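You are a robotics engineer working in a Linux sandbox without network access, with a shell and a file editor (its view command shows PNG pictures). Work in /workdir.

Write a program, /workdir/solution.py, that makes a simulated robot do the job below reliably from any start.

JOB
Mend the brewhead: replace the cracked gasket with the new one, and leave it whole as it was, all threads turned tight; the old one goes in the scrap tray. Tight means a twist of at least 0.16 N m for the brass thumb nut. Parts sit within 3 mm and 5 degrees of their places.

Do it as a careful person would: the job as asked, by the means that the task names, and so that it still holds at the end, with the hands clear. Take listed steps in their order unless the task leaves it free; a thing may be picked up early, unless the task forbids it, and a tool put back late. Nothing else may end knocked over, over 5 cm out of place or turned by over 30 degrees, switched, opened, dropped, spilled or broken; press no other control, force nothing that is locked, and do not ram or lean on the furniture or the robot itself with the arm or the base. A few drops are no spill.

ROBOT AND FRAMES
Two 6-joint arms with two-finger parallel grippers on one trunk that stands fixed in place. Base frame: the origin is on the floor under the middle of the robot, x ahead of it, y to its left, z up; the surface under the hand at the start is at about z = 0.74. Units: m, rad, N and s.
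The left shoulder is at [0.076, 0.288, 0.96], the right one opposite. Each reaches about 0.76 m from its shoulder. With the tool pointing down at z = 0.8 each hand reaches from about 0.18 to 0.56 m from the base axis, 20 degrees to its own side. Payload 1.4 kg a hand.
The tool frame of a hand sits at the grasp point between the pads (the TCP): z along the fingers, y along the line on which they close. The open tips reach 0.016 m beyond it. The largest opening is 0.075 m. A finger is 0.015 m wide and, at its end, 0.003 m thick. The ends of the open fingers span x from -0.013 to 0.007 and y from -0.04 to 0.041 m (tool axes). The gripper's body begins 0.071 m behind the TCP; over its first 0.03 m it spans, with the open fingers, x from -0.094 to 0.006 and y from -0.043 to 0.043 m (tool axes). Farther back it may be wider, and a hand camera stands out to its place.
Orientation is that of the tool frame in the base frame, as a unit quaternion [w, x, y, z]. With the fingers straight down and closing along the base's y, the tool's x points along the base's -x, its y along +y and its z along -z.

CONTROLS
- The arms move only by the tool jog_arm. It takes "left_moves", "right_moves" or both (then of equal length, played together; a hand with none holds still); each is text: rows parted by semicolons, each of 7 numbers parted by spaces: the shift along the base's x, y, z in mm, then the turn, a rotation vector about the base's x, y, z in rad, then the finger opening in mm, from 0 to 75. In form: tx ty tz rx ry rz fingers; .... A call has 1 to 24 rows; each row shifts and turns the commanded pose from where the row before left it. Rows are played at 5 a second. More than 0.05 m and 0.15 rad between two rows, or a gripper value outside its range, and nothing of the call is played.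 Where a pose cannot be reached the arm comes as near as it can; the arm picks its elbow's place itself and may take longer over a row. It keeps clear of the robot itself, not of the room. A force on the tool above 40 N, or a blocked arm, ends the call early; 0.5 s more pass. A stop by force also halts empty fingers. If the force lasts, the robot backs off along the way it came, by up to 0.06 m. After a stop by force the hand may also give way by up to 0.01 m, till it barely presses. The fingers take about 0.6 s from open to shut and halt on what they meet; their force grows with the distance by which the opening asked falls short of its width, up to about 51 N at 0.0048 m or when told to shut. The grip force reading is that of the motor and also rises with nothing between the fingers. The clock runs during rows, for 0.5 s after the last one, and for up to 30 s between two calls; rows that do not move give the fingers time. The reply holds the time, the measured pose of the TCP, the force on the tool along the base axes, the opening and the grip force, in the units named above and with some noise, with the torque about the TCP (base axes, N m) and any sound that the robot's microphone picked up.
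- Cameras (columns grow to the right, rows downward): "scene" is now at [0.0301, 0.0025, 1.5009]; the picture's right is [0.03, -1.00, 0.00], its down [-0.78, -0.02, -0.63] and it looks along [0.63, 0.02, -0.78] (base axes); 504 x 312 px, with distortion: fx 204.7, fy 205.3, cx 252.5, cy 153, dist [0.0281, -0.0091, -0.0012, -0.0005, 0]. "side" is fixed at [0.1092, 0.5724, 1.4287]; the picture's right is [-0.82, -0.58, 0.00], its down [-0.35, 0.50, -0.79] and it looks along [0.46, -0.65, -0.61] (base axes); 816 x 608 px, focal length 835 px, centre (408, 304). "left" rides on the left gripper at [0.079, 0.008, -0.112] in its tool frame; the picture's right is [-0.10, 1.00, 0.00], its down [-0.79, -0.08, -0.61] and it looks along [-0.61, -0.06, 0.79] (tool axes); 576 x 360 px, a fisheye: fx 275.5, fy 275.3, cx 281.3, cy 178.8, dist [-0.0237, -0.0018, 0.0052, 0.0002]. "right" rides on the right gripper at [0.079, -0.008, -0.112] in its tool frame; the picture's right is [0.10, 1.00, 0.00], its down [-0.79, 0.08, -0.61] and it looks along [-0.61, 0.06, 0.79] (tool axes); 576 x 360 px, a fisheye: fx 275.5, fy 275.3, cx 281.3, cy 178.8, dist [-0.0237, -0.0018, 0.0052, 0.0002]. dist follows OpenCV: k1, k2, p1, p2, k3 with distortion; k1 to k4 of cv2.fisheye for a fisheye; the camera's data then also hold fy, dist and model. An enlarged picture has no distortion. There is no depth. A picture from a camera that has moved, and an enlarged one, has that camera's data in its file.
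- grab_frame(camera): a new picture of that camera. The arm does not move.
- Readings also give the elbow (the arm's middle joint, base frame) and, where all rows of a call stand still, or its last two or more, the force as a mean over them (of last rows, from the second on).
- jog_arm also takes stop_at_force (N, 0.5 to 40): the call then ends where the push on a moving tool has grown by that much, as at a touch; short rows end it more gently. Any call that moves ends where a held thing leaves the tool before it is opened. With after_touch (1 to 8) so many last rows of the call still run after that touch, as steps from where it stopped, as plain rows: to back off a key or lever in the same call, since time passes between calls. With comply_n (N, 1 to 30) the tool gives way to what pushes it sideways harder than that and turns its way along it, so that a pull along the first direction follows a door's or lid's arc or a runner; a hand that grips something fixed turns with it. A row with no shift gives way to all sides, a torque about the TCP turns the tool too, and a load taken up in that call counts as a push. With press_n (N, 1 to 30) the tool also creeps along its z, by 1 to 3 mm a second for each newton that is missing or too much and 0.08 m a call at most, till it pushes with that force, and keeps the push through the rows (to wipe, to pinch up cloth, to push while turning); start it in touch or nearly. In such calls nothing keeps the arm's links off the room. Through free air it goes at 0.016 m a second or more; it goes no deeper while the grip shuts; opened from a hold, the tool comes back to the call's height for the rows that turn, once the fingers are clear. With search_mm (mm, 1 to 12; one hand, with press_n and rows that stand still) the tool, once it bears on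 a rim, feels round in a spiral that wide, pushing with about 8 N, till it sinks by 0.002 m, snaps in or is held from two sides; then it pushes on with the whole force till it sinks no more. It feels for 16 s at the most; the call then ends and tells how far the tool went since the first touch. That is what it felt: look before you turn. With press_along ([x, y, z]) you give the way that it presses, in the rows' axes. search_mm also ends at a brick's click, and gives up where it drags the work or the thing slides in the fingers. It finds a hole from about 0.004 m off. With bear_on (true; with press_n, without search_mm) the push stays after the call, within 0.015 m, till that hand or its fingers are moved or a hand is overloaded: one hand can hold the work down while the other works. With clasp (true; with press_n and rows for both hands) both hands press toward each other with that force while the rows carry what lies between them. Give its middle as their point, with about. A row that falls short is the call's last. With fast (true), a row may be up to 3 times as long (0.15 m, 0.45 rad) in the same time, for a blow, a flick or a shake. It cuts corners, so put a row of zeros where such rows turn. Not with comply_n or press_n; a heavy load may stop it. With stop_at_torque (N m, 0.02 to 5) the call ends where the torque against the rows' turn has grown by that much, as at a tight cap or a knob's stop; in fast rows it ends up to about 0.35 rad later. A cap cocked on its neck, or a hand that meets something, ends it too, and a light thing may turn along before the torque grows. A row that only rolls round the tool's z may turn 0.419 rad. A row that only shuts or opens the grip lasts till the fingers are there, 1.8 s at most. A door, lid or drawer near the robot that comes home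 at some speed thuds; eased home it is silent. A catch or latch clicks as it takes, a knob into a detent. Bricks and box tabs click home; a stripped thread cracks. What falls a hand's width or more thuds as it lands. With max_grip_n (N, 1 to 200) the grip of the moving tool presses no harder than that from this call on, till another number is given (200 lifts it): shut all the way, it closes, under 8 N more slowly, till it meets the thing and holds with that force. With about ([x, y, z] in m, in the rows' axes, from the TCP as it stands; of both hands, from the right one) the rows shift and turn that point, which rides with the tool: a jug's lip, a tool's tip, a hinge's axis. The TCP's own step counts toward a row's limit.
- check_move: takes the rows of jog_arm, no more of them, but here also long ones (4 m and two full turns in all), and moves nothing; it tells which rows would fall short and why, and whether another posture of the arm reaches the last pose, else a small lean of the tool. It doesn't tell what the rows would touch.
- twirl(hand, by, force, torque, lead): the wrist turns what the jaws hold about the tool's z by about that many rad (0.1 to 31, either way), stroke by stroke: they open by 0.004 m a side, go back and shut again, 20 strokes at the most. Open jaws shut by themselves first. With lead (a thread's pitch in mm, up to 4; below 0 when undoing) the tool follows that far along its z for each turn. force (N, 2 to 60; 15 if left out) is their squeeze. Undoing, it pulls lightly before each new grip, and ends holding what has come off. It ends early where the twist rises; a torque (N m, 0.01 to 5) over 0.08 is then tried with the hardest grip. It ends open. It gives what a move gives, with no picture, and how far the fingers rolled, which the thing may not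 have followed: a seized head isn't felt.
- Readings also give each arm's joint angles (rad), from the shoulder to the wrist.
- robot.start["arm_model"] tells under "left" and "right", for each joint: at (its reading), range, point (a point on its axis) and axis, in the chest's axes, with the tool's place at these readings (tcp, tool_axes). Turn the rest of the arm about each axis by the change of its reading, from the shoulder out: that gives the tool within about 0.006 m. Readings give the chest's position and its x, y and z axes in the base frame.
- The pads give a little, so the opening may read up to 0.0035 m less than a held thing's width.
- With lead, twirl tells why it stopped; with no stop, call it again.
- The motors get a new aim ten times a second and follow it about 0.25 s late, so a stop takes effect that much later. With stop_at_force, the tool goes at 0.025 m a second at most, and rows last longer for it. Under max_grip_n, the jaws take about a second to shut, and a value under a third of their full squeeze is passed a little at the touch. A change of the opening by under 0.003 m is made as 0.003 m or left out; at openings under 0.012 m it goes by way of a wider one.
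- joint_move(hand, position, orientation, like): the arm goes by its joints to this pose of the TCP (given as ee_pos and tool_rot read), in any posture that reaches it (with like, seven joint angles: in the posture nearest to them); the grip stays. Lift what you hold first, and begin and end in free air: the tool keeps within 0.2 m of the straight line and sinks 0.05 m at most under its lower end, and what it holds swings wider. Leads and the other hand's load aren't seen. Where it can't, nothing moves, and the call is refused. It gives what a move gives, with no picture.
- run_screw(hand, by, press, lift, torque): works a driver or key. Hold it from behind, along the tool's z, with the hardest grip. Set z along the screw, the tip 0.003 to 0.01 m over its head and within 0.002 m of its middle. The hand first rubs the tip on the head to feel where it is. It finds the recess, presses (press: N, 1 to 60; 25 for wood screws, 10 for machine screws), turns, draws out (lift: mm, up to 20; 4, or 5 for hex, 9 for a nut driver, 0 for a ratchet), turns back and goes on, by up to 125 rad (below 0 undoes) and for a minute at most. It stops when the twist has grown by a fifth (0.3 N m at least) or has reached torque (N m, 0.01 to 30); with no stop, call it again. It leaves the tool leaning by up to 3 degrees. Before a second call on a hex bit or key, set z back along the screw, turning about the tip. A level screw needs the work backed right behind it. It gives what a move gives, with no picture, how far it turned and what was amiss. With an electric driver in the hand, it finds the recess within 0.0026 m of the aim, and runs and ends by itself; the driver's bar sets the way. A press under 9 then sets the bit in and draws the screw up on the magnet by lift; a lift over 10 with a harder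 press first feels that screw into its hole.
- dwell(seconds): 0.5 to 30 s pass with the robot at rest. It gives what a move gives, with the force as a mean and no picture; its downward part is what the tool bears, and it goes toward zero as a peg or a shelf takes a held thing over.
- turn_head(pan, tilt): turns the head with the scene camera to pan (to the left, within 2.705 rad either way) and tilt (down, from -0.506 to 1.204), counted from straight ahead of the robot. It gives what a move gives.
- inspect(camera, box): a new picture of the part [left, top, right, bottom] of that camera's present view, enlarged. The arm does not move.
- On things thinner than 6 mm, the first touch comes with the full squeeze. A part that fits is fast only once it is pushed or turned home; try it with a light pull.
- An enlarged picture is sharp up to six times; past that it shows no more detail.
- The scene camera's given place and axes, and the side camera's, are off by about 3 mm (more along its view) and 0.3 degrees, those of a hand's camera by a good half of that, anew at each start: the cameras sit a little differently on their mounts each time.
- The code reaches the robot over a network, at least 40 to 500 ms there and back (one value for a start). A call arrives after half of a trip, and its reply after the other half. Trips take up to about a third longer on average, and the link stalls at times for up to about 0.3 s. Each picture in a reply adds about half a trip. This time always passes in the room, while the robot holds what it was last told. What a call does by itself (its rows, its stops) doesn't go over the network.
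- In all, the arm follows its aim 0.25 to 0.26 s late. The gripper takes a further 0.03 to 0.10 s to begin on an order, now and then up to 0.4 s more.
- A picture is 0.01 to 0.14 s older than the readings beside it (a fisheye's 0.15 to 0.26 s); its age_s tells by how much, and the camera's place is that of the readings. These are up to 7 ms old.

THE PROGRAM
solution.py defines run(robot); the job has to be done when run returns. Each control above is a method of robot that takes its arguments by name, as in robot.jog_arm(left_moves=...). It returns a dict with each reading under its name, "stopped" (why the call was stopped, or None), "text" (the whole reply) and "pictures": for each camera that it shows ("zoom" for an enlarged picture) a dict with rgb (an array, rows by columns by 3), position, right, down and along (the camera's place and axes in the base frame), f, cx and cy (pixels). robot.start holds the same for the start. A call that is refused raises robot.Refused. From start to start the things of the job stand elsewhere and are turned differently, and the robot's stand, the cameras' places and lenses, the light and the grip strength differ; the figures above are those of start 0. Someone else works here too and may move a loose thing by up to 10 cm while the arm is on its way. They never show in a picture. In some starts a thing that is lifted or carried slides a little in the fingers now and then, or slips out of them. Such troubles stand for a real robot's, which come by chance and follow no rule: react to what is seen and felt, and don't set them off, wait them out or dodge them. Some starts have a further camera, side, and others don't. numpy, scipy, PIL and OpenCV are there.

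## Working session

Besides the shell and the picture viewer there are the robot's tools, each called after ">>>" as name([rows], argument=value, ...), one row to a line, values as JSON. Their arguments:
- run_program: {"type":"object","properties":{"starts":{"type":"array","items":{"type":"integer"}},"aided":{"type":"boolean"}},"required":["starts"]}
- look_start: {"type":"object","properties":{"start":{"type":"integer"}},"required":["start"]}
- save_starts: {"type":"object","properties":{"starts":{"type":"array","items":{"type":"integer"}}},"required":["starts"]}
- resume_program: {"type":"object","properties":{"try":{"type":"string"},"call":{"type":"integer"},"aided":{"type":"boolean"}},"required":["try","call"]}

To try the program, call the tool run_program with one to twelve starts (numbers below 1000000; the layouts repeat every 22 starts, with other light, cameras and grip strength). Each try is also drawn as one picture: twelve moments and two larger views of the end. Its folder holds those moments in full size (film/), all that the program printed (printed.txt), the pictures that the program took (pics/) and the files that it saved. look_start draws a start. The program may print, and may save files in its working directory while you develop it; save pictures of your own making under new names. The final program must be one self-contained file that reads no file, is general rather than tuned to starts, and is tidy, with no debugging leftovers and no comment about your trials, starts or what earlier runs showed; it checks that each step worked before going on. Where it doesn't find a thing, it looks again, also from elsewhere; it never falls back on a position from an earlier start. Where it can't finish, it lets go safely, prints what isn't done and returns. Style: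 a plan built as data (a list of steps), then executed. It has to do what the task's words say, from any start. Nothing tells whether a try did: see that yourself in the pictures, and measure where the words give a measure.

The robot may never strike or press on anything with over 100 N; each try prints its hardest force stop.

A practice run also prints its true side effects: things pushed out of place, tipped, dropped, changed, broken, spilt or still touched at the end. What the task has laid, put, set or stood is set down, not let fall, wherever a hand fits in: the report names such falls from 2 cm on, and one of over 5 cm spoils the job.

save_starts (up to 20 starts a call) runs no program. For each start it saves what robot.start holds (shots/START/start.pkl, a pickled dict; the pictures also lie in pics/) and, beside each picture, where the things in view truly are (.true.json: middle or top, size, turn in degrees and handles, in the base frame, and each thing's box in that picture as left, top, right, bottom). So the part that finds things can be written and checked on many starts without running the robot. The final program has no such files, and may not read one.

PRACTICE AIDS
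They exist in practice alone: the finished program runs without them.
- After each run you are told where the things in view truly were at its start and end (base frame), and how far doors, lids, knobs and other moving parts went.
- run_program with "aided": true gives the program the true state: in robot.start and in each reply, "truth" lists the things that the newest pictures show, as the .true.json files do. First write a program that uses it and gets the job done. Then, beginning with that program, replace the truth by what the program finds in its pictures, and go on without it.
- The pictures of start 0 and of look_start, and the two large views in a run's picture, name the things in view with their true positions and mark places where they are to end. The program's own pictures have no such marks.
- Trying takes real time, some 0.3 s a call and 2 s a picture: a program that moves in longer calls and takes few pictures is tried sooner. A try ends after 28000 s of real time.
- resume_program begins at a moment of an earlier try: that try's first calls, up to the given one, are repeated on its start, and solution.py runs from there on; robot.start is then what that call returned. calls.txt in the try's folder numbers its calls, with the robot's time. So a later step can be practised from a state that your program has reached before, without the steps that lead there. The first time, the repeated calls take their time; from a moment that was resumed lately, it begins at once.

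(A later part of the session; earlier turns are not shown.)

```bash
cd /workdir && ls -la . dev dev/src runs && cat dev/src/10_geometry.py dev/src/20_shapes.py
```

```text
.:
total 64
drwxr-xr-x  7 agent agent  4096 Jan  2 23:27 .
drwxr-xr-x 22 root  root   4096 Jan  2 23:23 ..
drwxr-xr-x  3 agent agent  4096 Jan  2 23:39 dev
drwxr-xr-x  2 agent agent  4096 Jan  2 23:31 pics
drwxr-xr-x 11 agent agent  4096 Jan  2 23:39 runs
drwxr-xr-x 14 agent agent  4096 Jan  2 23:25 shots
-rw-r--r--  1 agent agent 33133 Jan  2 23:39 solution.py
drwxr-xr-x  3 agent agent  4096 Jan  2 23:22 start0

dev:
total 169992
drwxr-xr-x 3 agent agent     4096 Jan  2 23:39 .
drwxr-xr-x 7 agent agent     4096 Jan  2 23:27 ..
-rw-r--r-- 1 agent agent     3367 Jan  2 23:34 base0.py
-rw-r--r-- 1 agent agent     2946 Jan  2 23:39 exp1.py
-rw-r--r-- 1 agent agent     8482 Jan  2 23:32 geo.py
-rw-r--r-- 1 agent agent      800 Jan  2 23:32 geo2.py
-rw-r--r-- 1 agent agent     1942 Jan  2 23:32 geo3.py
-rw-r--r-- 1 agent agent     3336 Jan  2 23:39 hooks.py
-rw-r--r-- 1 agent agent     2008 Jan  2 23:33 kin1.py
-rw-r--r-- 1 agent agent     2016 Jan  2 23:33 kin2.py
-rw-r--r-- 1 agent agent     1769 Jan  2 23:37 lag.py
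-rw-r--r-- 1 agent agent      917 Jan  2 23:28 mont.py
drwxr-xr-x 2 agent agent     4096 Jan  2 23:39 src
-rw-r--r-- 1 agent agent 87003072 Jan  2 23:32 views.pkl
-rw-r--r-- 1 agent agent 87003927 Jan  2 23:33 views2.pkl

dev/src:
total 44
drwxr-xr-x 2 agent agent  4096 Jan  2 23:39 .
drwxr-xr-x 3 agent agent  4096 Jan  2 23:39 ..
-rw-r--r-- 1 agent agent  2815 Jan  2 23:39 10_geometry.py
-rw-r--r-- 1 agent agent  5732 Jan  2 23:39 20_shapes.py
-rw-r--r-- 1 agent agent  8257 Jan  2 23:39 30_pictures.py
-rw-r--r-- 1 agent agent 10047 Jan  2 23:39 40_arm.py

runs:
total 44
drwxr-xr-x 11 agent agent 4096 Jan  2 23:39 .
drwxr-xr-x  7 agent agent 4096 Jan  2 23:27 ..
drwxr-xr-x  4 agent agent 4096 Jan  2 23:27 002_start0
drwxr-xr-x  4 agent agent 4096 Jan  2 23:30 003_start0
drwxr-xr-x  4 agent agent 4096 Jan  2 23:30 003_start1
drwxr-xr-x  4 agent agent 4096 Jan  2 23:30 003_start2
drwxr-xr-x  4 agent agent 4096 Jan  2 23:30 003_start4
drwxr-xr-x  4 agent agent 4096 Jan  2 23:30 003_start5
drwxr-xr-x  4 agent agent 4096 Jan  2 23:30 003_start8
drwxr-xr-x  4 agent agent 4096 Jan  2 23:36 004_start4
drwxr-xr-x  4 agent agent 4096 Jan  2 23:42 005_start1
"""Mend the brewhead: take it apart, swap the gasket, and build it up again.

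Lengths are in mm and angles in rad; poses are 4 x 4 matrices in the base frame.
Things are found by fitting their outlines to enlarged pictures. The brewhead also
serves as a landmark, from which each arm learns how far its readings are off.
"""
import math
from dataclasses import dataclass

import cv2
import numpy as np
from numpy.linalg import inv, norm
from scipy.spatial import ConvexHull
from scipy.spatial.transform import Rotation

DEG = math.pi / 180
UP = np.array([0.0, 0.0, 1.0])


class Stuck(Exception):
    """A step cannot be finished."""


class Slipped(Exception):
    """The held part has left the fingers, or sits too badly in them."""


# ---------------------------------------------------------------- geometry

def frame(turn=np.eye(3), at=(0, 0, 0)):
    pose = np.eye(4)
    pose[:3, :3], pose[:3, 3] = turn, at
    return pose


def rotation(vector):
    return cv2.Rodrigues(np.array(vector, float))[0]


def shift(x, y, z):
    return frame(at=(x, y, z))


def level(at, yaw=0.0):
    return frame(rotation(UP * yaw), at)


def apply(pose, points):
    return np.asarray(points, float) @ pose[:3, :3].T + pose[:3, 3]


def offset(pose, origin):
    """The shift and rotation vector that lead from origin to pose."""
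    turn = Rotation.from_matrix(pose[:3, :3] @ origin[:3, :3].T).as_rotvec()
    return np.r_[pose[:3, 3] - origin[:3, 3], turn]


def nudged(pose, step):
    return frame(rotation(step[3:]) @ pose[:3, :3], pose[:3, 3] + step[:3])


def yaw_of(pose):
    return math.atan2(pose[1, 0], pose[0, 0])


def tilt_of(pose):
    return math.acos(np.clip(pose[2, 2], -1, 1))


def wrap(angle, period=2 * math.pi):
    return (angle + period / 2) % period - period / 2


def circle(radius, count=24, centre=(0, 0)):
    angles = np.arange(count) * 2 * math.pi / count
    return radius * np.c_[np.cos(angles), np.sin(angles)] + centre


def rectangle(half_x, half_y, centre=(0, 0)):
    return np.array([(1, 1), (-1, 1), (-1, -1), (1, -1)]) * (half_x, half_y) + centre


def prism(outline, low, high):
    return np.array([(x, y, z) for x, y in outline for z in (low, high)], float)


def faces(points):
    """The planes that bound the convex hull of the points."""
    return np.unique(ConvexHull(points).equations.round(6), axis=0)


def blocked(eye, points, solids):
    """Which of the points one of the convex solids hides from the eye."""
    hidden = np.zeros(len(points), bool)
    for planes in solids:
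        slope = (points - eye) @ planes[:, :3].T + 1e-9
        cut = -(planes[:, :3] @ eye + planes[:, 3] + 0.25) / slope
        enters = np.maximum(np.where(slope < 0, cut, 0).max(1), 0)
        hidden |= enters < np.minimum(np.where(slope > 0, cut, 1).min(1), 1)
    return hidden


# ---------------------------------------------------------------- shapes

class Shape:
    """A thing as a camera sees it: points along its edges, and solids that hide them.

    The origin is the middle of its foot, and z is its axis.
    """

    def __init__(self):
        self.samples = np.zeros((0, 7))  # point, tangent, shows only as a silhouette
        self.drums = []
        self.solids = []
        self.corners = np.zeros((0, 3))

    def edge(self, outline, z, counts=(1,), rounded=False):
        rows = []
        for i, (a, b) in enumerate(zip(outline, np.roll(outline, -1, 0))):
            count = counts[i % len(counts)]
            for t in (np.arange(count) + 1) / (count + 1):
                rows.append([*(a + (b - a) * t), z, *((b - a) / norm(b - a)), 0, rounded])
        self.samples = np.r_[self.samples, rows]

    def rim(self, radius, z, count=48, centre=(0, 0), rounded=False):
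        self.edge(circle(radius / math.cos(math.pi / count), count, centre), z, rounded=rounded)

    def block(self, outline, low, high):
        points = prism(outline, low, high)
        self.solids.append(faces(points))
        self.corners = np.r_[self.corners, points]

    def drum(self, radius, low, high, count, centre=(0, 0), bore=0):
        heights = low + (high - low) * (np.arange(count) + 1) / (count + 1)
        self.drums.append((np.array(centre, float), radius, heights))
        outer, inner = circle(radius, 24, centre), circle(bore * 1.04, 24, centre)
        if not bore:
            return self.block(outer, low, high)
        for i in range(0, 24, 2):
            self.block([outer[i - 2], outer[i - 1], outer[i], inner[i], inner[i - 2]], low, high)

    def seen_from(self, eye):
        """The edge points that show from there, and their tangents."""
        rows = [self.samples]
        for centre, radius, heights in self.drums:
            away = eye[:2] - centre
            spread = math.acos(min(1.0, radius / norm(away)))
            for side in (1, -1):
                angle = math.atan2(away[1], away[0]) + side * spread
                x, y = centre + radius * np.array([math.cos(angle), math.sin(angle)])
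                rows.append(np.reshape([(x, y, z, 0, 0, side, 0) for z in heights], (-1, 7)))
        rows = np.concatenate(rows)
        rays = rows[:, :3] - eye
        beyond = rows[:, :3] + 5 * rows[:, 6:] * rays / norm(rays, axis=1, keepdims=True)
        rows = rows[~blocked(eye, beyond, self.solids)]
        return rows[:, :3], rows[:, 3:6]

    def distance(self, points):
        """About how far the nearest of the points is from the shape."""
        return min((points @ planes[:, :3].T + planes[:, 3]).max(1).min() for planes in self.solids)


STUD_Y, STUD_TOP = 46.0, 90.4
GASKET_Z, SCREEN_Z, CLAMP_Z, NUT_Z = 50.0, 56.0, 66.0, 75.3


def body_shape():
    shape = Shape()
    shape.edge(rectangle(49.8, 84.8), 6.8, (20, 34), rounded=True)
    shape.edge(rectangle(49.7, 84.7), 0.5, (20, 34))
    shape.block(rectangle(49.7, 84.7), 0, 6.8)
    shape.edge(rectangle(7.1, 25.1, (-41.6, 0)), 8.3, (7, 22))
    for screw in rectangle(38, 73):
        shape.rim(4.75, 8.3, 10, screw)
    shape.rim(33, 8.2, 40)
    shape.drum(33, 8, 40, 8)
    half = np.array([(35.8, 14.2), (12.9, 59.8), (-12.9, 59.8), (-35.8, 14.2)])
    flange = np.r_[half, -half]
    shape.edge(flange, 40.3, (16, 7))
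    shape.edge(flange, 49.5, (16, 7), rounded=True)
    shape.block(flange, 40.3, 49.5)
    for y in (STUD_Y, -STUD_Y):
        shape.drum(3.85, 52, STUD_TOP - 1.5, 14, (0, y))
        shape.rim(2.96, STUD_TOP, 16, (0, y))
    return shape


def nut_shape():
    shape = Shape()
    shape.rim(8, 0, 24)
    shape.drum(8, 0, 5.2, 2)
    shape.rim(13.8, 5.2)
    shape.rim(13.6, 17)
    shape.drum(13.8, 5.2, 17, 7, bore=5)
    return shape


def clamp_shape():
    shape = Shape()
    for z in (0.2, 8.8):
        shape.rim(27.8, z, 64)
    shape.drum(27.8, 0, 9, 3, bore=19.5)
    for side in (1, -1):
        shape.block(np.r_[circle(12, 24, (0, side * STUD_Y)), [(16, side * 22), (-16, side * 22)]], -0.3, 9.3)
    return shape


def screen_shape():
    shape = Shape()
    shape.drum(16, 0, 6, 0)
    shape.rim(25.9, 6)
    shape.rim(25.9, 10)
    shape.drum(25.9, 6, 10, 2)
    shape.drum(17.9, 10, 22, 5)
    shape.rim(17.8, 22)
    return shape


def gasket_shape():
    shape = Shape()
    for z in (0, 12):
        shape.rim(25.7, z, 60)
        shape.rim(18, z, 40)
    shape.drum(25.8, 0, 12, 5, bore=18)
    return shape


def tray_shape():
    shape = Shape()
    shape.edge(rectangle(50, 60), 25, (9,), rounded=True)
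    shape.edge(rectangle(50, 60), 0, (9,))
    shape.block(rectangle(50, 60), 0, 4)
    for side in (1, -1):
        shape.block(rectangle(2, 60, (side * 48, 0)), 0, 25)
        shape.block(rectangle(50, 2, (0, side * 58)), 0, 25)
    return shape


BODY, NUT, CLAMP = body_shape(), nut_shape(), clamp_shape()
SCREEN, GASKET, TRAY = screen_shape(), gasket_shape(), tray_shape()

PAD = np.array([-1.0, 0.0, 9.5])  # middle of the finger blades, in the tool frame
TIP_DROP = 8.0  # how far the tips of a leaning hand reach below it


def finger_corners(opening, side, margin=0.0):
    near, far = -margin, margin
    corners = [(x, y, 16 + far) for x in (6 + far, -6 + near) for y in (near, 3 + far)]
    corners += [(x, y, -72) for x in (5 + far, -78) for y in (near, 32 + far)]
    return np.array([(x, side * (opening / 2 + y), z) for x, y, z in corners])


def hand_shape(opening):
    """The gripper, a little enlarged, as it stands in its own camera's view."""
    shape = Shape()
    shape.solids = [faces(finger_corners(opening, side, 1.0)) for side in (1, -1)]
    shape.block(rectangle(52, 70, (-42, 0)), -150, -64)
    return shape
```

```bash
cd /workdir && cat dev/src/30_pictures.py
```

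```text
# ---------------------------------------------------------------- pictures

def camera_pose(picture):
    axes = np.c_[picture["right"], picture["down"], picture["along"]]
    return frame(Rotation.from_matrix(axes).as_matrix(), np.array(picture["position"]) * 1000)


def box_around(lens, points, margin=6):
    """The box in a camera's plain picture that holds these points (camera frame)."""
    sideways = np.maximum(norm(points[:, :2], axis=1), 1e-6)
    angle = np.minimum(np.arctan2(sideways, points[:, 2]), 1.3)
    fisheye = lens.get("model") == "fisheye"
    radius = angle * (1 + lens["dist"][0] * angle ** 2) if fisheye else np.tan(angle)
    pixels = lens["f"] * points[:, :2] * (radius / sideways)[:, None] + (lens["cx"], lens["cy"])
    size = np.array(lens["rgb"].shape[1::-1])
    low = np.clip(pixels.min(0) - margin, 0, size - 30)
    high = np.clip(pixels.max(0) + margin, low + 30, size)
    return [int(value) for value in (*low, *high)]


@dataclass
class Match:
    pose: np.ndarray
    score: float = 0.0  # the share of the outline that the picture confirms
    spread: np.ndarray = None  # covariance of the pose, in the thing's own axes


class View:
    """An enlarged picture, with the camera's pose and the things that may hide others."""

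    CHANNELS = np.array([[0.33, 0.4, 0.7], [0.34, 0.4, -0.7], [0.33, -0.8, 0.0]], np.float32)

    def __init__(self, picture, camera, depth, screens):
        self.camera, self.screens = camera, screens
        rgb = np.asarray(picture["rgb"], np.float32)
        scale = 0.5 if picture["f"] / depth > 6 else 1.0
        self.rgb = cv2.resize(rgb, None, fx=scale, fy=scale, interpolation=cv2.INTER_AREA)
        self.f = picture["f"] * scale
        self.centre = np.array([picture["cx"], picture["cy"]]) * scale - 0.5
        self.size = np.array(self.rgb.shape[1::-1])
        self.per_mm = self.f / depth
        self.image = cv2.GaussianBlur(self.rgb, (0, 0), 0.8) @ self.CHANNELS
        self.ridges = None

    def pixels(self, points):
        local = apply(inv(self.camera), points)
        return self.f * local[:, :2] / np.maximum(local[:, 2:], 1.0) + self.centre

    def on_plane(self, pixel, height):
        ray = self.camera[:3, :3] @ [*((pixel - self.centre) / self.f), 1]
        return self.camera[:3, 3] + ray * (height - self.camera[2, 3]) / ray[2]

    def visible(self, points):
        pixels = self.pixels(points)
        shown = ((pixels > 3) & (pixels < self.size - 4)).all(1)
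        for shape, pose in self.screens:
            back = inv(pose)
            shown &= ~blocked(apply(back, self.camera[:3, 3]), apply(back, points), shape.solids)
        return shown

    def outline(self, shape, pose):
        points, tangents = shape.seen_from(apply(inv(pose), self.camera[:3, 3]))
        shown = self.visible(apply(pose, points))
        return points[shown], tangents[shown]

    def trace(self, pose, points, tangents):
        """Where the edge points fall in the picture, and the edges' normals there."""
        pixels = self.pixels(apply(pose, points))
        along = self.pixels(apply(pose, points + 0.1 * tangents)) - pixels
        along /= norm(along, axis=1, keepdims=True) + 1e-12
        return pixels, along[:, ::-1] * (1, -1)

    def nearest_edges(self, pixels, normals, reach):
        """How far along each normal the picture has an edge, and how clear that edge is."""
        steps = np.arange(-reach - 2, reach + 3)
        profile = 0
        for aside in (-1.5, 0, 1.5):
            starts = pixels + aside * normals[:, ::-1] * (1, -1)
            grid = (starts[:, None] + steps[:, None] * normals[:, None]).astype(np.float32)
            profile += cv2.remap(self.image, grid, None, cv2.INTER_LINEAR, borderMode=cv2.BORDER_REPLICATE)
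        slope = norm(profile[:, 2:] - profile[:, :-2], axis=2) / 6
        before, here, after, steps = slope[:, :-2], slope[:, 1:-1], slope[:, 2:], steps[2:-2]
        peaks = np.where((here >= before) & (here > after), np.minimum(here, 15), 0)
        best = np.arange(len(pixels)), (peaks * np.exp(-2 * (steps / reach) ** 2)).argmax(1)
        bend = np.minimum(before[best] - 2 * here[best] + after[best], -1e-6)
        fine = np.clip(0.5 * (before[best] - after[best]) / bend, -0.5, 0.5)
        return steps[best[1]] + fine, np.clip((peaks[best] - 2) / 8, 0, 1)

    def refine(self, shape, pose, guess, doubt):
        """Pull the outline onto the picture's edges; doubt tells how far off the guess may be."""
        prior = np.diag(1 / np.square(doubt))
        close = max(1.0, 0.33 * self.per_mm)
        for turn, reach in enumerate((12, 9, 7, 5, 4, 3, 3)):
            if turn % 3 == 0:
                points, tangents = self.outline(shape, pose)
                if len(points) < 20:
                    return Match(pose)
            pixels, normals = self.trace(pose, points, tangents)
            misses, clarity = self.nearest_edges(pixels, normals, reach)
            seen = inv(self.camera) @ pose
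            local = apply(seen, points)
            pull = np.c_[normals, -(normals * local[:, :2]).sum(1) / local[:, 2]]
            pull = pull * self.f / local[:, 2:] @ seen[:3, :3]
            slopes = np.c_[pull, np.cross(points, pull)]
            back, step = offset(inv(pose) @ guess, np.eye(4)), np.zeros(6)
            for _ in range(4):
                weights = clarity / (1 + (5 * (misses - slopes @ step) / reach) ** 2) / close ** 2 / 2
                weighted = slopes.T * weights
                spread = inv(weighted @ slopes + prior)
                step = spread @ (weighted @ misses + prior @ back)
            pose = pose @ nudged(np.eye(4), step)
        agree = (abs(misses - slopes @ step) < close) * np.minimum(3 * clarity, 1)
        return Match(pose, float(agree.mean()), spread)

    def likely_shifts(self, shape, pose, span):
        """Shifts of the outline, by up to span pixels, that lay it on edges of the same direction."""
        if self.ridges is None:
            dx, dy = cv2.Sobel(self.image, -1, 1, 0) / 8, cv2.Sobel(self.image, -1, 0, 1) / 8
            xx, xy, yy = (dx * dx).sum(2), (dx * dy).sum(2), (dy * dy).sum(2)
            self.ridges = []
            for c, s in circle(1, 16)[:8]:
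                power = c * c * xx + 2 * c * s * xy + s * s * yy
                ridge = np.clip((np.sqrt(abs(power)) - 2) / 8, 0, 1) * (power > 0.87 * (xx + yy))
                ridge = cv2.dilate(ridge.astype(np.float32), np.ones((5, 5)))
                ridge = cv2.GaussianBlur(ridge, (0, 0), 2)[::3, ::3]
                self.ridges.append(ridge - 0.6 * cv2.blur(ridge, (11, 11)))
        pixels, normals = self.trace(pose, *self.outline(shape, pose))
        sectors = np.round(np.arctan2(normals[:, 1], normals[:, 0]) * 8 / math.pi).astype(int) % 8
        half = int(span / 3) + 1
        padded = np.pad(self.ridges, ((0, 0), (half, half), (half, half)))
        votes = np.zeros((2 * half + 1, 2 * half + 1), np.float32)
        for (u, v), sector in zip(np.round(pixels / 3).astype(int), sectors):
            votes += padded[sector, v:v + 2 * half + 1, u:u + 2 * half + 1] / len(pixels)
        peaks = np.argwhere((votes == cv2.dilate(votes, np.ones((5, 5)))) & (votes > 0))
        return [(votes[v, u], 3.0 * np.array([u - half, v - half])) for v, u in peaks]

    def find(self, shape, guesses, doubt, span, tries=3):
        """The best fit of the shape within about span mm of one of the guessed poses."""
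        starts = []
        for guess in guesses:
            middle = apply(guess, shape.corners.mean(0))
            pixel, depth = self.pixels([middle])[0], apply(inv(self.camera), middle)[2]
            scatter = guess[:3, :3] @ np.diag(np.square(doubt[:3])) @ guess[:3, :3].T
            slopes = (self.pixels(middle + np.eye(3)) - pixel).T
            gain = scatter @ slopes.T @ inv(slopes @ scatter @ slopes.T + np.eye(2))
            for votes, moved in self.likely_shifts(shape, guess, span * self.f / depth):
                starts.append((votes, shift(*(gain @ moved)) @ guess, guess))
        starts = [(0, guesses[0], guesses[0])] + sorted(starts, key=lambda start: -start[0])[:tries]
        return max((self.refine(shape, pose, guess, doubt) for _, pose, guess in starts), key=lambda m: m.score)
```

```bash
cd /workdir && cat dev/src/40_arm.py
```

```text
# ---------------------------------------------------------------- arms

OPEN = 75.0
STRAIGHT_DOWN = np.diag([-1.0, 1.0, -1.0])


def hand_pose(point, heading, lean):
    """The tool with its pads at the point, and its fingers leaning out along the heading."""
    turn = rotation(UP * heading) @ rotation((0, -lean, 0)) @ STRAIGHT_DOWN
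    return frame(turn, np.asarray(point) - turn @ PAD)


class Arm:
    """One arm. Its poses are true ones: it learns from sightings how its readings err."""

    # Likely sizes of the errors: the joints' zeros, the stand's pose and the camera mount's turn.
    STEADY = np.r_[np.array([1, 1, 1, 5, 3, 3]) * DEG, 15, 10, 8, np.full(6, 0.3 * DEG)]
    WANDERING = np.r_[2.5, 2.5, 1.2, np.full(3, 0.25 * DEG)]
    PLAY = np.r_[0.35, 0.5, 0.35, np.full(3, 0.08 * DEG)]
    POSTURE_SCALE = np.array([0.6, 0.6, 0.35, 0.8, 0.8, 2.0])

    def __init__(self, robot, side):
        self.robot, self.side, self.reply = robot, side, robot.start
        model = robot.start["arm_model"][side]
        chest = frame(np.array(robot.start["chest axes"]).T, np.array(robot.start["chest position"]) * 1000)
        self.stand, shoulder, _, elbow, wrist, knuckle, roll = apply(chest, np.array(model["point"]) * 1000)
        tool = chest @ frame(np.array(model["tool_axes"]).T, np.array(model["tcp"]) * 1000)
        self.knuckle = np.r_[apply(inv(tool), roll)[:2], apply(inv(tool), knuckle)[2]]
        self.shoulder = norm((shoulder - self.stand)[:2]), shoulder[2]
        self.links = norm(elbow - shoulder), norm(wrist - elbow), norm(apply(tool, self.knuckle) - wrist)
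        self.lens = robot.start["pictures"][side]
        self.note(robot.start)
        self.mount = self.told_mount = inv(self.reading) @ camera_pose(self.lens)
        self.aim, self.opening = self.reading, OPEN
        self.sightings, self.weights = [], None
        self.interrupted = False

    # Kinematics

    def posture(self, pose):
        """Joint angles for a tool pose, and how each of the steady errors moves the tool there."""
        upper, fore, short = self.links
        tip, along = pose[:3, 3], pose[:3, 2]
        knuckle = apply(pose, self.knuckle)
        bearing = self.bearing(knuckle)
        out, across, _ = rotation(UP * bearing).T
        pitch = math.atan2(along @ out, along[2]) % (2 * math.pi)
        link = out * math.sin(pitch) + UP * math.cos(pitch)
        wrist, hinge = knuckle - short * link, np.cross(link, across)
        shoulder = np.r_[self.stand[:2], self.shoulder[1]] + self.shoulder[0] * out
        span = wrist - shoulder
        bend = math.acos(np.clip((span @ span - upper ** 2 - fore ** 2) / (2 * upper * fore), -1, 1))
        lift = math.atan2(span @ out, span[2]) - math.atan2(fore * math.sin(bend), upper + fore * math.cos(bend))
        elbow = shoulder + upper * (out * math.sin(lift) + UP * math.cos(lift))
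        roll = math.atan2(pose[:3, 1] @ hinge, -pose[:3, 0] @ hinge)
        angles = np.array([bearing, lift, bend, pitch - lift - bend, math.asin(along @ across), roll])
        axes = np.array([UP, across, across, across, hinge, along])
        levers = tip - np.array([self.stand, shoulder, elbow, wrist, knuckle, knuckle])
        return angles, np.c_[np.c_[np.cross(axes, levers), axes].T, np.eye(6), np.r_[np.zeros((3, 3)), pose[:3, :3]]]

    def bearing(self, point):
        return math.atan2(point[1] - self.stand[1], point[0] - self.stand[0])

    def slack(self, pose):
        """How far the nearest joint is from its limit, or the elbow from being straight."""
        _, _, bend, pitch, side, roll = self.posture(self.as_read(pose))[0]
        return min(bend - 0.3, 2.6 - bend, 1.75 - pitch, pitch + 1.25, 1.5 - abs(side), 2.05 - abs(roll))

    # The error of the readings

    def kinship(self, one, other):
        """Covariance of the errors in two postures."""
        near = math.exp(-0.5 * norm((one[0] - other[0]) / self.POSTURE_SCALE) ** 2)
        return (one[1] * self.STEADY ** 2) @ other[1].T + near * np.diag(self.WANDERING ** 2)

    def learn(self, pose, spread):
        """Take note that the tool truly stands at this pose."""
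        noise = spread + np.diag(self.PLAY ** 2)
        self.sightings.append((self.posture(self.reading), offset(pose, self.reading), noise))
        if len(self.sightings) > 50:
            angles = np.array([posture[0] for posture, _, _ in self.sightings]) / self.POSTURE_SCALE
            gaps = [norm(angles[i + 1:] - angles[i], axis=1).min() for i in range(len(angles) - 5)]
            del self.sightings[int(np.argmin(gaps))]
        postures, errors, noises = zip(*self.sightings)
        table = np.block([[self.kinship(a, b) + n * (a is b) for b in postures] for a, n in zip(postures, noises)])
        self.weights = np.linalg.solve(table, np.concatenate(errors)).reshape(-1, 6)

    def error(self, reading):
        if not self.sightings:
            return np.zeros(6)
        here = self.posture(reading)
        return sum(self.kinship(here, seen[0]) @ weight for seen, weight in zip(self.sightings, self.weights))

    def as_read(self, pose):
        reading = pose
        for _ in range(3):
            reading = nudged(pose, -self.error(reading))
        return reading

    @property
    def pose(self):
        return nudged(self.reading, self.error(self.reading))

    # Readings and pictures

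    def note(self, reply):
        self.reply = reply
        w, x, y, z = reply[self.side + "_tool_rot"]
        turn = Rotation.from_quat([x, y, z, w]).as_matrix()
        self.reading = frame(turn, np.array(reply[self.side + "_ee_pos"]) * 1000)
        self.width = reply[self.side + "_width"] * 1000

    def look(self, points, screens=()):
        """An enlarged picture of these points from the hand's camera."""
        local = apply(inv(self.pose @ self.mount), points)
        picture = self.robot.inspect(camera=self.side, box=box_around(self.lens, local))["pictures"]["zoom"]
        self.reading = camera_pose(picture) @ inv(self.told_mount)
        pose = self.pose
        return View(picture, pose @ self.mount, local[:, 2].mean(), [(hand_shape(self.width), pose), *screens])

    def find_own_fingertips(self):
        """Place the camera on the hand by where it sees the tips; these must stand before a bare surface."""
        tips = np.array([(5.0, side * (self.width / 2 + 1.65), 15.2) for side in (1, -1)])
        view = self.look(apply(self.pose, np.r_[tips + 8, tips - 8]))
        grey, reach = view.image[..., 0], int(6 * view.per_mm)
        crossing, sides = np.zeros((3, 3)), np.zeros(3)
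        for tip, (u, v) in zip(tips, view.pixels(apply(self.pose, tips)).astype(int) - reach):
            patch = grey[max(v, 0):v + 2 * reach, max(u, 0):u + 2 * reach]
            dark, bright = np.percentile(patch, 3), np.median(patch[:reach // 3])
            rows, columns = np.nonzero(patch < (dark + bright) / 2)
            if dark > 0.7 * bright or rows.min() == 0:
                return False
            end = rows < rows.min() + view.per_mm
            pixel = np.array([max(u, 0) + columns[end].mean(), max(v, 0) + rows.min() - 0.5])
            ray = self.mount[:3, :3] @ [*((pixel - view.centre) / view.f), 1]
            across = np.eye(3) - np.outer(ray, ray) / (ray @ ray)
            crossing, sides = crossing + across, sides + across @ tip
        place = np.linalg.solve(crossing, sides)
        if norm(place - self.told_mount[:3, 3]) > 7:
            return False
        self.mount = frame(self.mount[:3, :3], place)
        return True

    # Moving

    def send(self, aims, rest=0, pace=25.0, **options):
        """Lead the commanded pose through the aims, by at most pace mm a row, and rest for some rows."""
        path = [self.aim]
        for aim in aims:
            start = path[-1]
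            step = offset(aim, start)
            count = max(1, math.ceil(norm(step[:3]) / pace), math.ceil(norm(step[3:]) / 0.145))
            path += [nudged(start, step * (i + 1) / count) for i in range(count)]
        path += [path[-1]] * rest
        rows = [" ".join(f"{value:.5f}" for value in (*offset(b, a), self.opening)) for a, b in zip(path, path[1:])]
        for first in range(0, len(rows), 24):
            self.note(self.robot.jog_arm(**{self.side + "_moves": "; ".join(rows[first:first + 24])}, **options))
            if self.reply["stopped"]:
                self.aim = self.reading
                return False
        self.aim = path[-1]
        return True

    def move(self, *poses, **options):
        return self.send([self.as_read(pose) for pose in poses], **options)

    def push(self, step, **options):
        """Shift the commanded pose, or shift and turn it."""
        return self.send([nudged(self.aim, np.r_[step, np.zeros(6 - len(step))])], **options)

    def fingers(self, opening, force=None):
        self.opening = float(np.clip(opening, 0, OPEN))
        self.send([], rest=2, **({"max_grip_n": force} if force else {}))

    @property
    def lag(self):
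        """How far the tool stands above its commanded pose: it grows as the tool bears on something."""
        return self.reading[2, 3] - self.aim[2, 3]

    def trim(self, goal, within=0.5, rounds=7):
        """Take out what the soft joints leave of the way to the goal, sideways and in turn."""
        for _ in range(rounds):
            miss = offset(goal, self.pose)
            if norm(miss[:2]) < within and norm(miss[3:]) < 0.6 * DEG and abs(miss[2]) < 4:
                break
            self.push(miss * (0.8, 0.9, 0.4 * (abs(miss[2]) > 3), 0.5, 0.5, 0.6))

    def sink(self, goal, bear=7.0, steer=True):
        """Go straight down to the goal in short steps. False if something bears the tool before."""
        for _ in range(40):
            miss = offset(goal, self.pose)
            if miss[2] > -0.5:
                return True
            if self.lag > bear:
                return False
            down = max(0.7 * miss[2] - 0.3, -6.0)
            self.push(np.r_[0.6 * steer * np.clip(miss[:2], -2, 2), down])
        return False
```

```bash
cd /workdir && cat dev/hooks.py dev/exp1.py dev/mont.py
```

```text
# ---------------------------------------------------------------- development hooks
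import pickle as _pk, os as _os, sys as _sys, time as _time
np.set_printoptions(suppress=True, precision=2, linewidth=200)
class _Dev:
    n = 0; t = 0; truth = {}; k = 0; cpu = 0
def note(*a):
    a = [round(float(x), 2) if isinstance(x, (float, np.floating)) else x for x in a]
    print('[%d %.0fs]' % (_Dev.n, _Dev.t), *a, file=open('notes.txt', 'a'))
def d6(e): return np.r_[e[:3], e[3:] / DEG].round(1)
def desc(p): return '%s yaw %.1f tilt %.1f' % (p[:3, 3].round(1), yaw_of(p) / DEG, tilt_of(p) / DEG)
def truth(word):
    return ' '.join('%s y%s t%s' % ([round(c * 1000) for c in t['centre']], t['yaw'], t['tilt']) for t in _Dev.truth if word in t['name'] and 'centre' in t)
class Spy:
    def __init__(s, r): s.r = r; s.start = r.start; s.Refused = r.Refused
    def __getstate__(s): return {}
    def __setstate__(s, d): pass
    def __getattr__(s, name):
        if name.startswith('__') or name == 'r': raise AttributeError(name)
        def call(**kw):
            out = getattr(s.r, name)(**kw); _Dev.n += 1
            _Dev.t = out.get('time_s', _Dev.t); _Dev.truth = out.get('truth', _Dev.truth)
            _pk.dump((_Dev.n, name, kw, {k: v for k, v in out.items() if k != 'pictures'}), open('calls.pkl', 'ab'))
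            odd = [l for l in out['text'].split('\n') if not l.startswith(('time_s', 'left_', 'right_', 'chest', 'head pan', 'left joints', 'right joints', 'taken')) and 'times; it has' not in l]
            if odd or out['stopped']: note('   REPLY', name, odd, out['stopped'] if not odd else '')
            return out
        return call
def overlay(view, shape, pose):
    im = np.ascontiguousarray(np.clip(view.rgb, 0, 255).astype(np.uint8))
    z = 2 if im.shape[1] < 300 else 1
    im = cv2.resize(im, None, fx=z, fy=z, interpolation=cv2.INTER_CUBIC)
    pts, tg = view.outline(shape, pose)
    if len(pts):
        px, nr = view.trace(pose, pts, tg); off, w = view.nearest_edges(px, nr, 3)
        for p, o, ww in zip(px, off, w):
            cv2.circle(im, tuple(int(v) for v in np.round(((p + .5) * z - .5) * 16)), 14, (0, 255, 0) if abs(o) < max(1, .33 * view.per_mm) and ww > .1 else (255, 0, 255), -1, cv2.LINE_AA, 4)
    return im
def shape_name(shape):
    return next((k for k, v in globals().items() if v is shape), 'x')
_find = View.find
def _spy_find(self, shape, guesses, doubt, span, tries=3):
    t = _time.process_time()
    m = _find(self, shape, guesses, doubt, span, tries)
    if getattr(_Dev, 'off', False): return m
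    _Dev.k += 1; name = 'f%04d_%03d_%s' % (_Dev.n, _Dev.k, shape_name(shape))
    cv2.imwrite(name + '.jpg', overlay(self, shape, m.pose)[..., ::-1])
    _pk.dump(dict(rgb=np.round(self.rgb).astype(np.uint8), f=self.f, centre=self.centre, per_mm=self.per_mm, camera=self.camera, shape=shape_name(shape), guesses=guesses, doubt=doubt, span=span, tries=tries, pose=m.pose, score=m.score, truth=_Dev.truth,
                  screens=[(shape_name(s) if shape_name(s) != 'x' else s.solids, p) for s, p in self.screens]), open(name + '.pkl', 'wb'))
    note('   find', name, 'score %.2f' % m.score, 'moved', d6(offset(m.pose, guesses[0])), 'sd', None if m.spread is None else np.sqrt(np.diag(m.spread))[:3], '%.1fs' % (_time.process_time() - t))
    return m
View.find = _spy_find


def run(robot):
    robot = Spy(robot)
    A, B = Arm(robot, 'left'), Arm(robot, 'right')
    B.move(hand_pose((280, -330, 960), 0, 0))
    A.move(hand_pose((330, 380, 900), 0, 0), rest=2)
    note('tips', A.find_own_fingertips(), A.mount[:3, 3])
    H = shift(550, 130, 740)
    nuts = [H @ shift(0, y, NUT_Z) for y in (46, -46)]
    def screens(): return [(GASKET, H @ shift(0, 0, 50)), (SCREEN, H @ shift(0, 0, 56)), (CLAMP, H @ shift(0, 0, 66))] + [(NUT, n) for n in nuts]
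    def sight():
        first = len(A.sightings) < 2
        v = A.look(apply(H, BODY.corners * 1.1), screens())
        m = v.find(BODY, [H], np.r_[[15] * 3, [4 * DEG] * 3] if first else np.r_[[3] * 3, [.5 * DEG] * 3], 30 if first else 8)
        if m.score > 0.5:
            p = H @ inv(m.pose) @ A.pose
            A.learn(p, np.zeros((6, 6)))
    for p, h in (((490, 150, 880), -19), ((520, 180, 870), -60), ((520, 100, 870), 25)):
        A.move(hand_pose(p, h * DEG, 22 * DEG), rest=2); sight()
    def seenut(i):
        v = A.look(apply(nuts[i], NUT.corners * 1.8 - [0, 0, 5]), screens()[:3])
        m = v.find(NUT, [nuts[i]], np.r_[3, 3, 3, .02, .02, .001], 6)
        return m.pose
    for i in (1,):
        c = nuts[i][:3, 3] + [0, 0, 11.5]; mid = A.bearing(c); lean = 25 * DEG
        h0, h1 = mid - 50 * DEG, mid + 50 * DEG
        A.fingers(46)
        for h in (h1, mid, h0):
            A.move(hand_pose(c + [0, 0, 25], h, lean), rest=2); sight()
        A.trim(hand_pose(c + [0, 0, 25], h0, lean))
        note('sink', A.sink(hand_pose(c, h0, lean)), d6(offset(A.pose, hand_pose(c, h0, lean)))); sight(); seenut(i)
        for k in range(14):
            A.fingers(0, 40 if k == 0 else 20)
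            note('closed', A.width, A.reply['left_grip_force'], d6(offset(A.pose, hand_pose(c, h0, lean))))
            hs = np.linspace(h0, h1, 14)[1:]
            if k == 0:
                seenut(i)
                for h in np.linspace(h0, h1, 27)[1:]:
                    A.move(hand_pose(c, h, lean))
                    note('  turn %.0f' % ((h - h0) / DEG), d6(offset(A.reading, A.aim)), A.reply['left_force'], A.reply['left_ft_torque'], truth('nut'))
            else:
                A.move(*[hand_pose(c, h, lean) for h in hs])
            note('stroke', k, d6(offset(A.pose, hand_pose(c, h1, lean))), A.reply['left_force'], A.reply['left_ft_torque'], truth('nut'))
            z0 = A.pose[2, 3]
            A.push((0, 0, 10), rest=1); rise = A.pose[2, 3] - z0
            note('pull', rise, A.reply['left_force'], truth('nut'))
            if rise > 3: break
            A.push((0, 0, -10))
            A.fingers(46)
            n = seenut(i); nuts[i][2, 3] = n[2, 3]; c = nuts[i][:3, 3] + [0, 0, 11.5]
            A.move(*[hand_pose(c, h, lean) for h in np.linspace(h1, h0, 14)[1:]])
        A.push((0, 0, 25), rest=2, pace=5); note('lifted', A.pose[2, 3] - z0, truth('nut'))
        nuts[i][2, 3] += A.pose[2, 3] - z0
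        sight(); seenut(i)
import sys, numpy as np
from PIL import Image, ImageDraw
def mont(items, out, cols=3, h=480):
    ims=[]
    for it in items:
        if isinstance(it,str): im=Image.open(it).convert('RGB'); name=it.split('/')[-1]
        elif isinstance(it,tuple): im=Image.fromarray(it[1]); name=it[0]
        else: im=Image.fromarray(it); name=''
        if h: im=im.resize((round(im.width*h/im.height),h),Image.LANCZOS)
        ImageDraw.Draw(im).text((3,3),name,fill=(0,255,255))
        ims.append(im)
    rows=[ims[i:i+cols] for i in range(0,len(ims),cols)]
    W=max(sum(i.width for i in r) for r in rows); H=sum(max(i.height for i in r) for r in rows)
    M=Image.new('RGB',(W,H)); y=0
    for r in rows:
        x=0
        for i in r: M.paste(i,(x,y)); x+=i.width
        y+=max(i.height for i in r)
    M.save(out)
if __name__=='__main__':
    mont(sys.argv[3:], '/workdir/pics/m.png', int(sys.argv[1]), int(sys.argv[2]))
```

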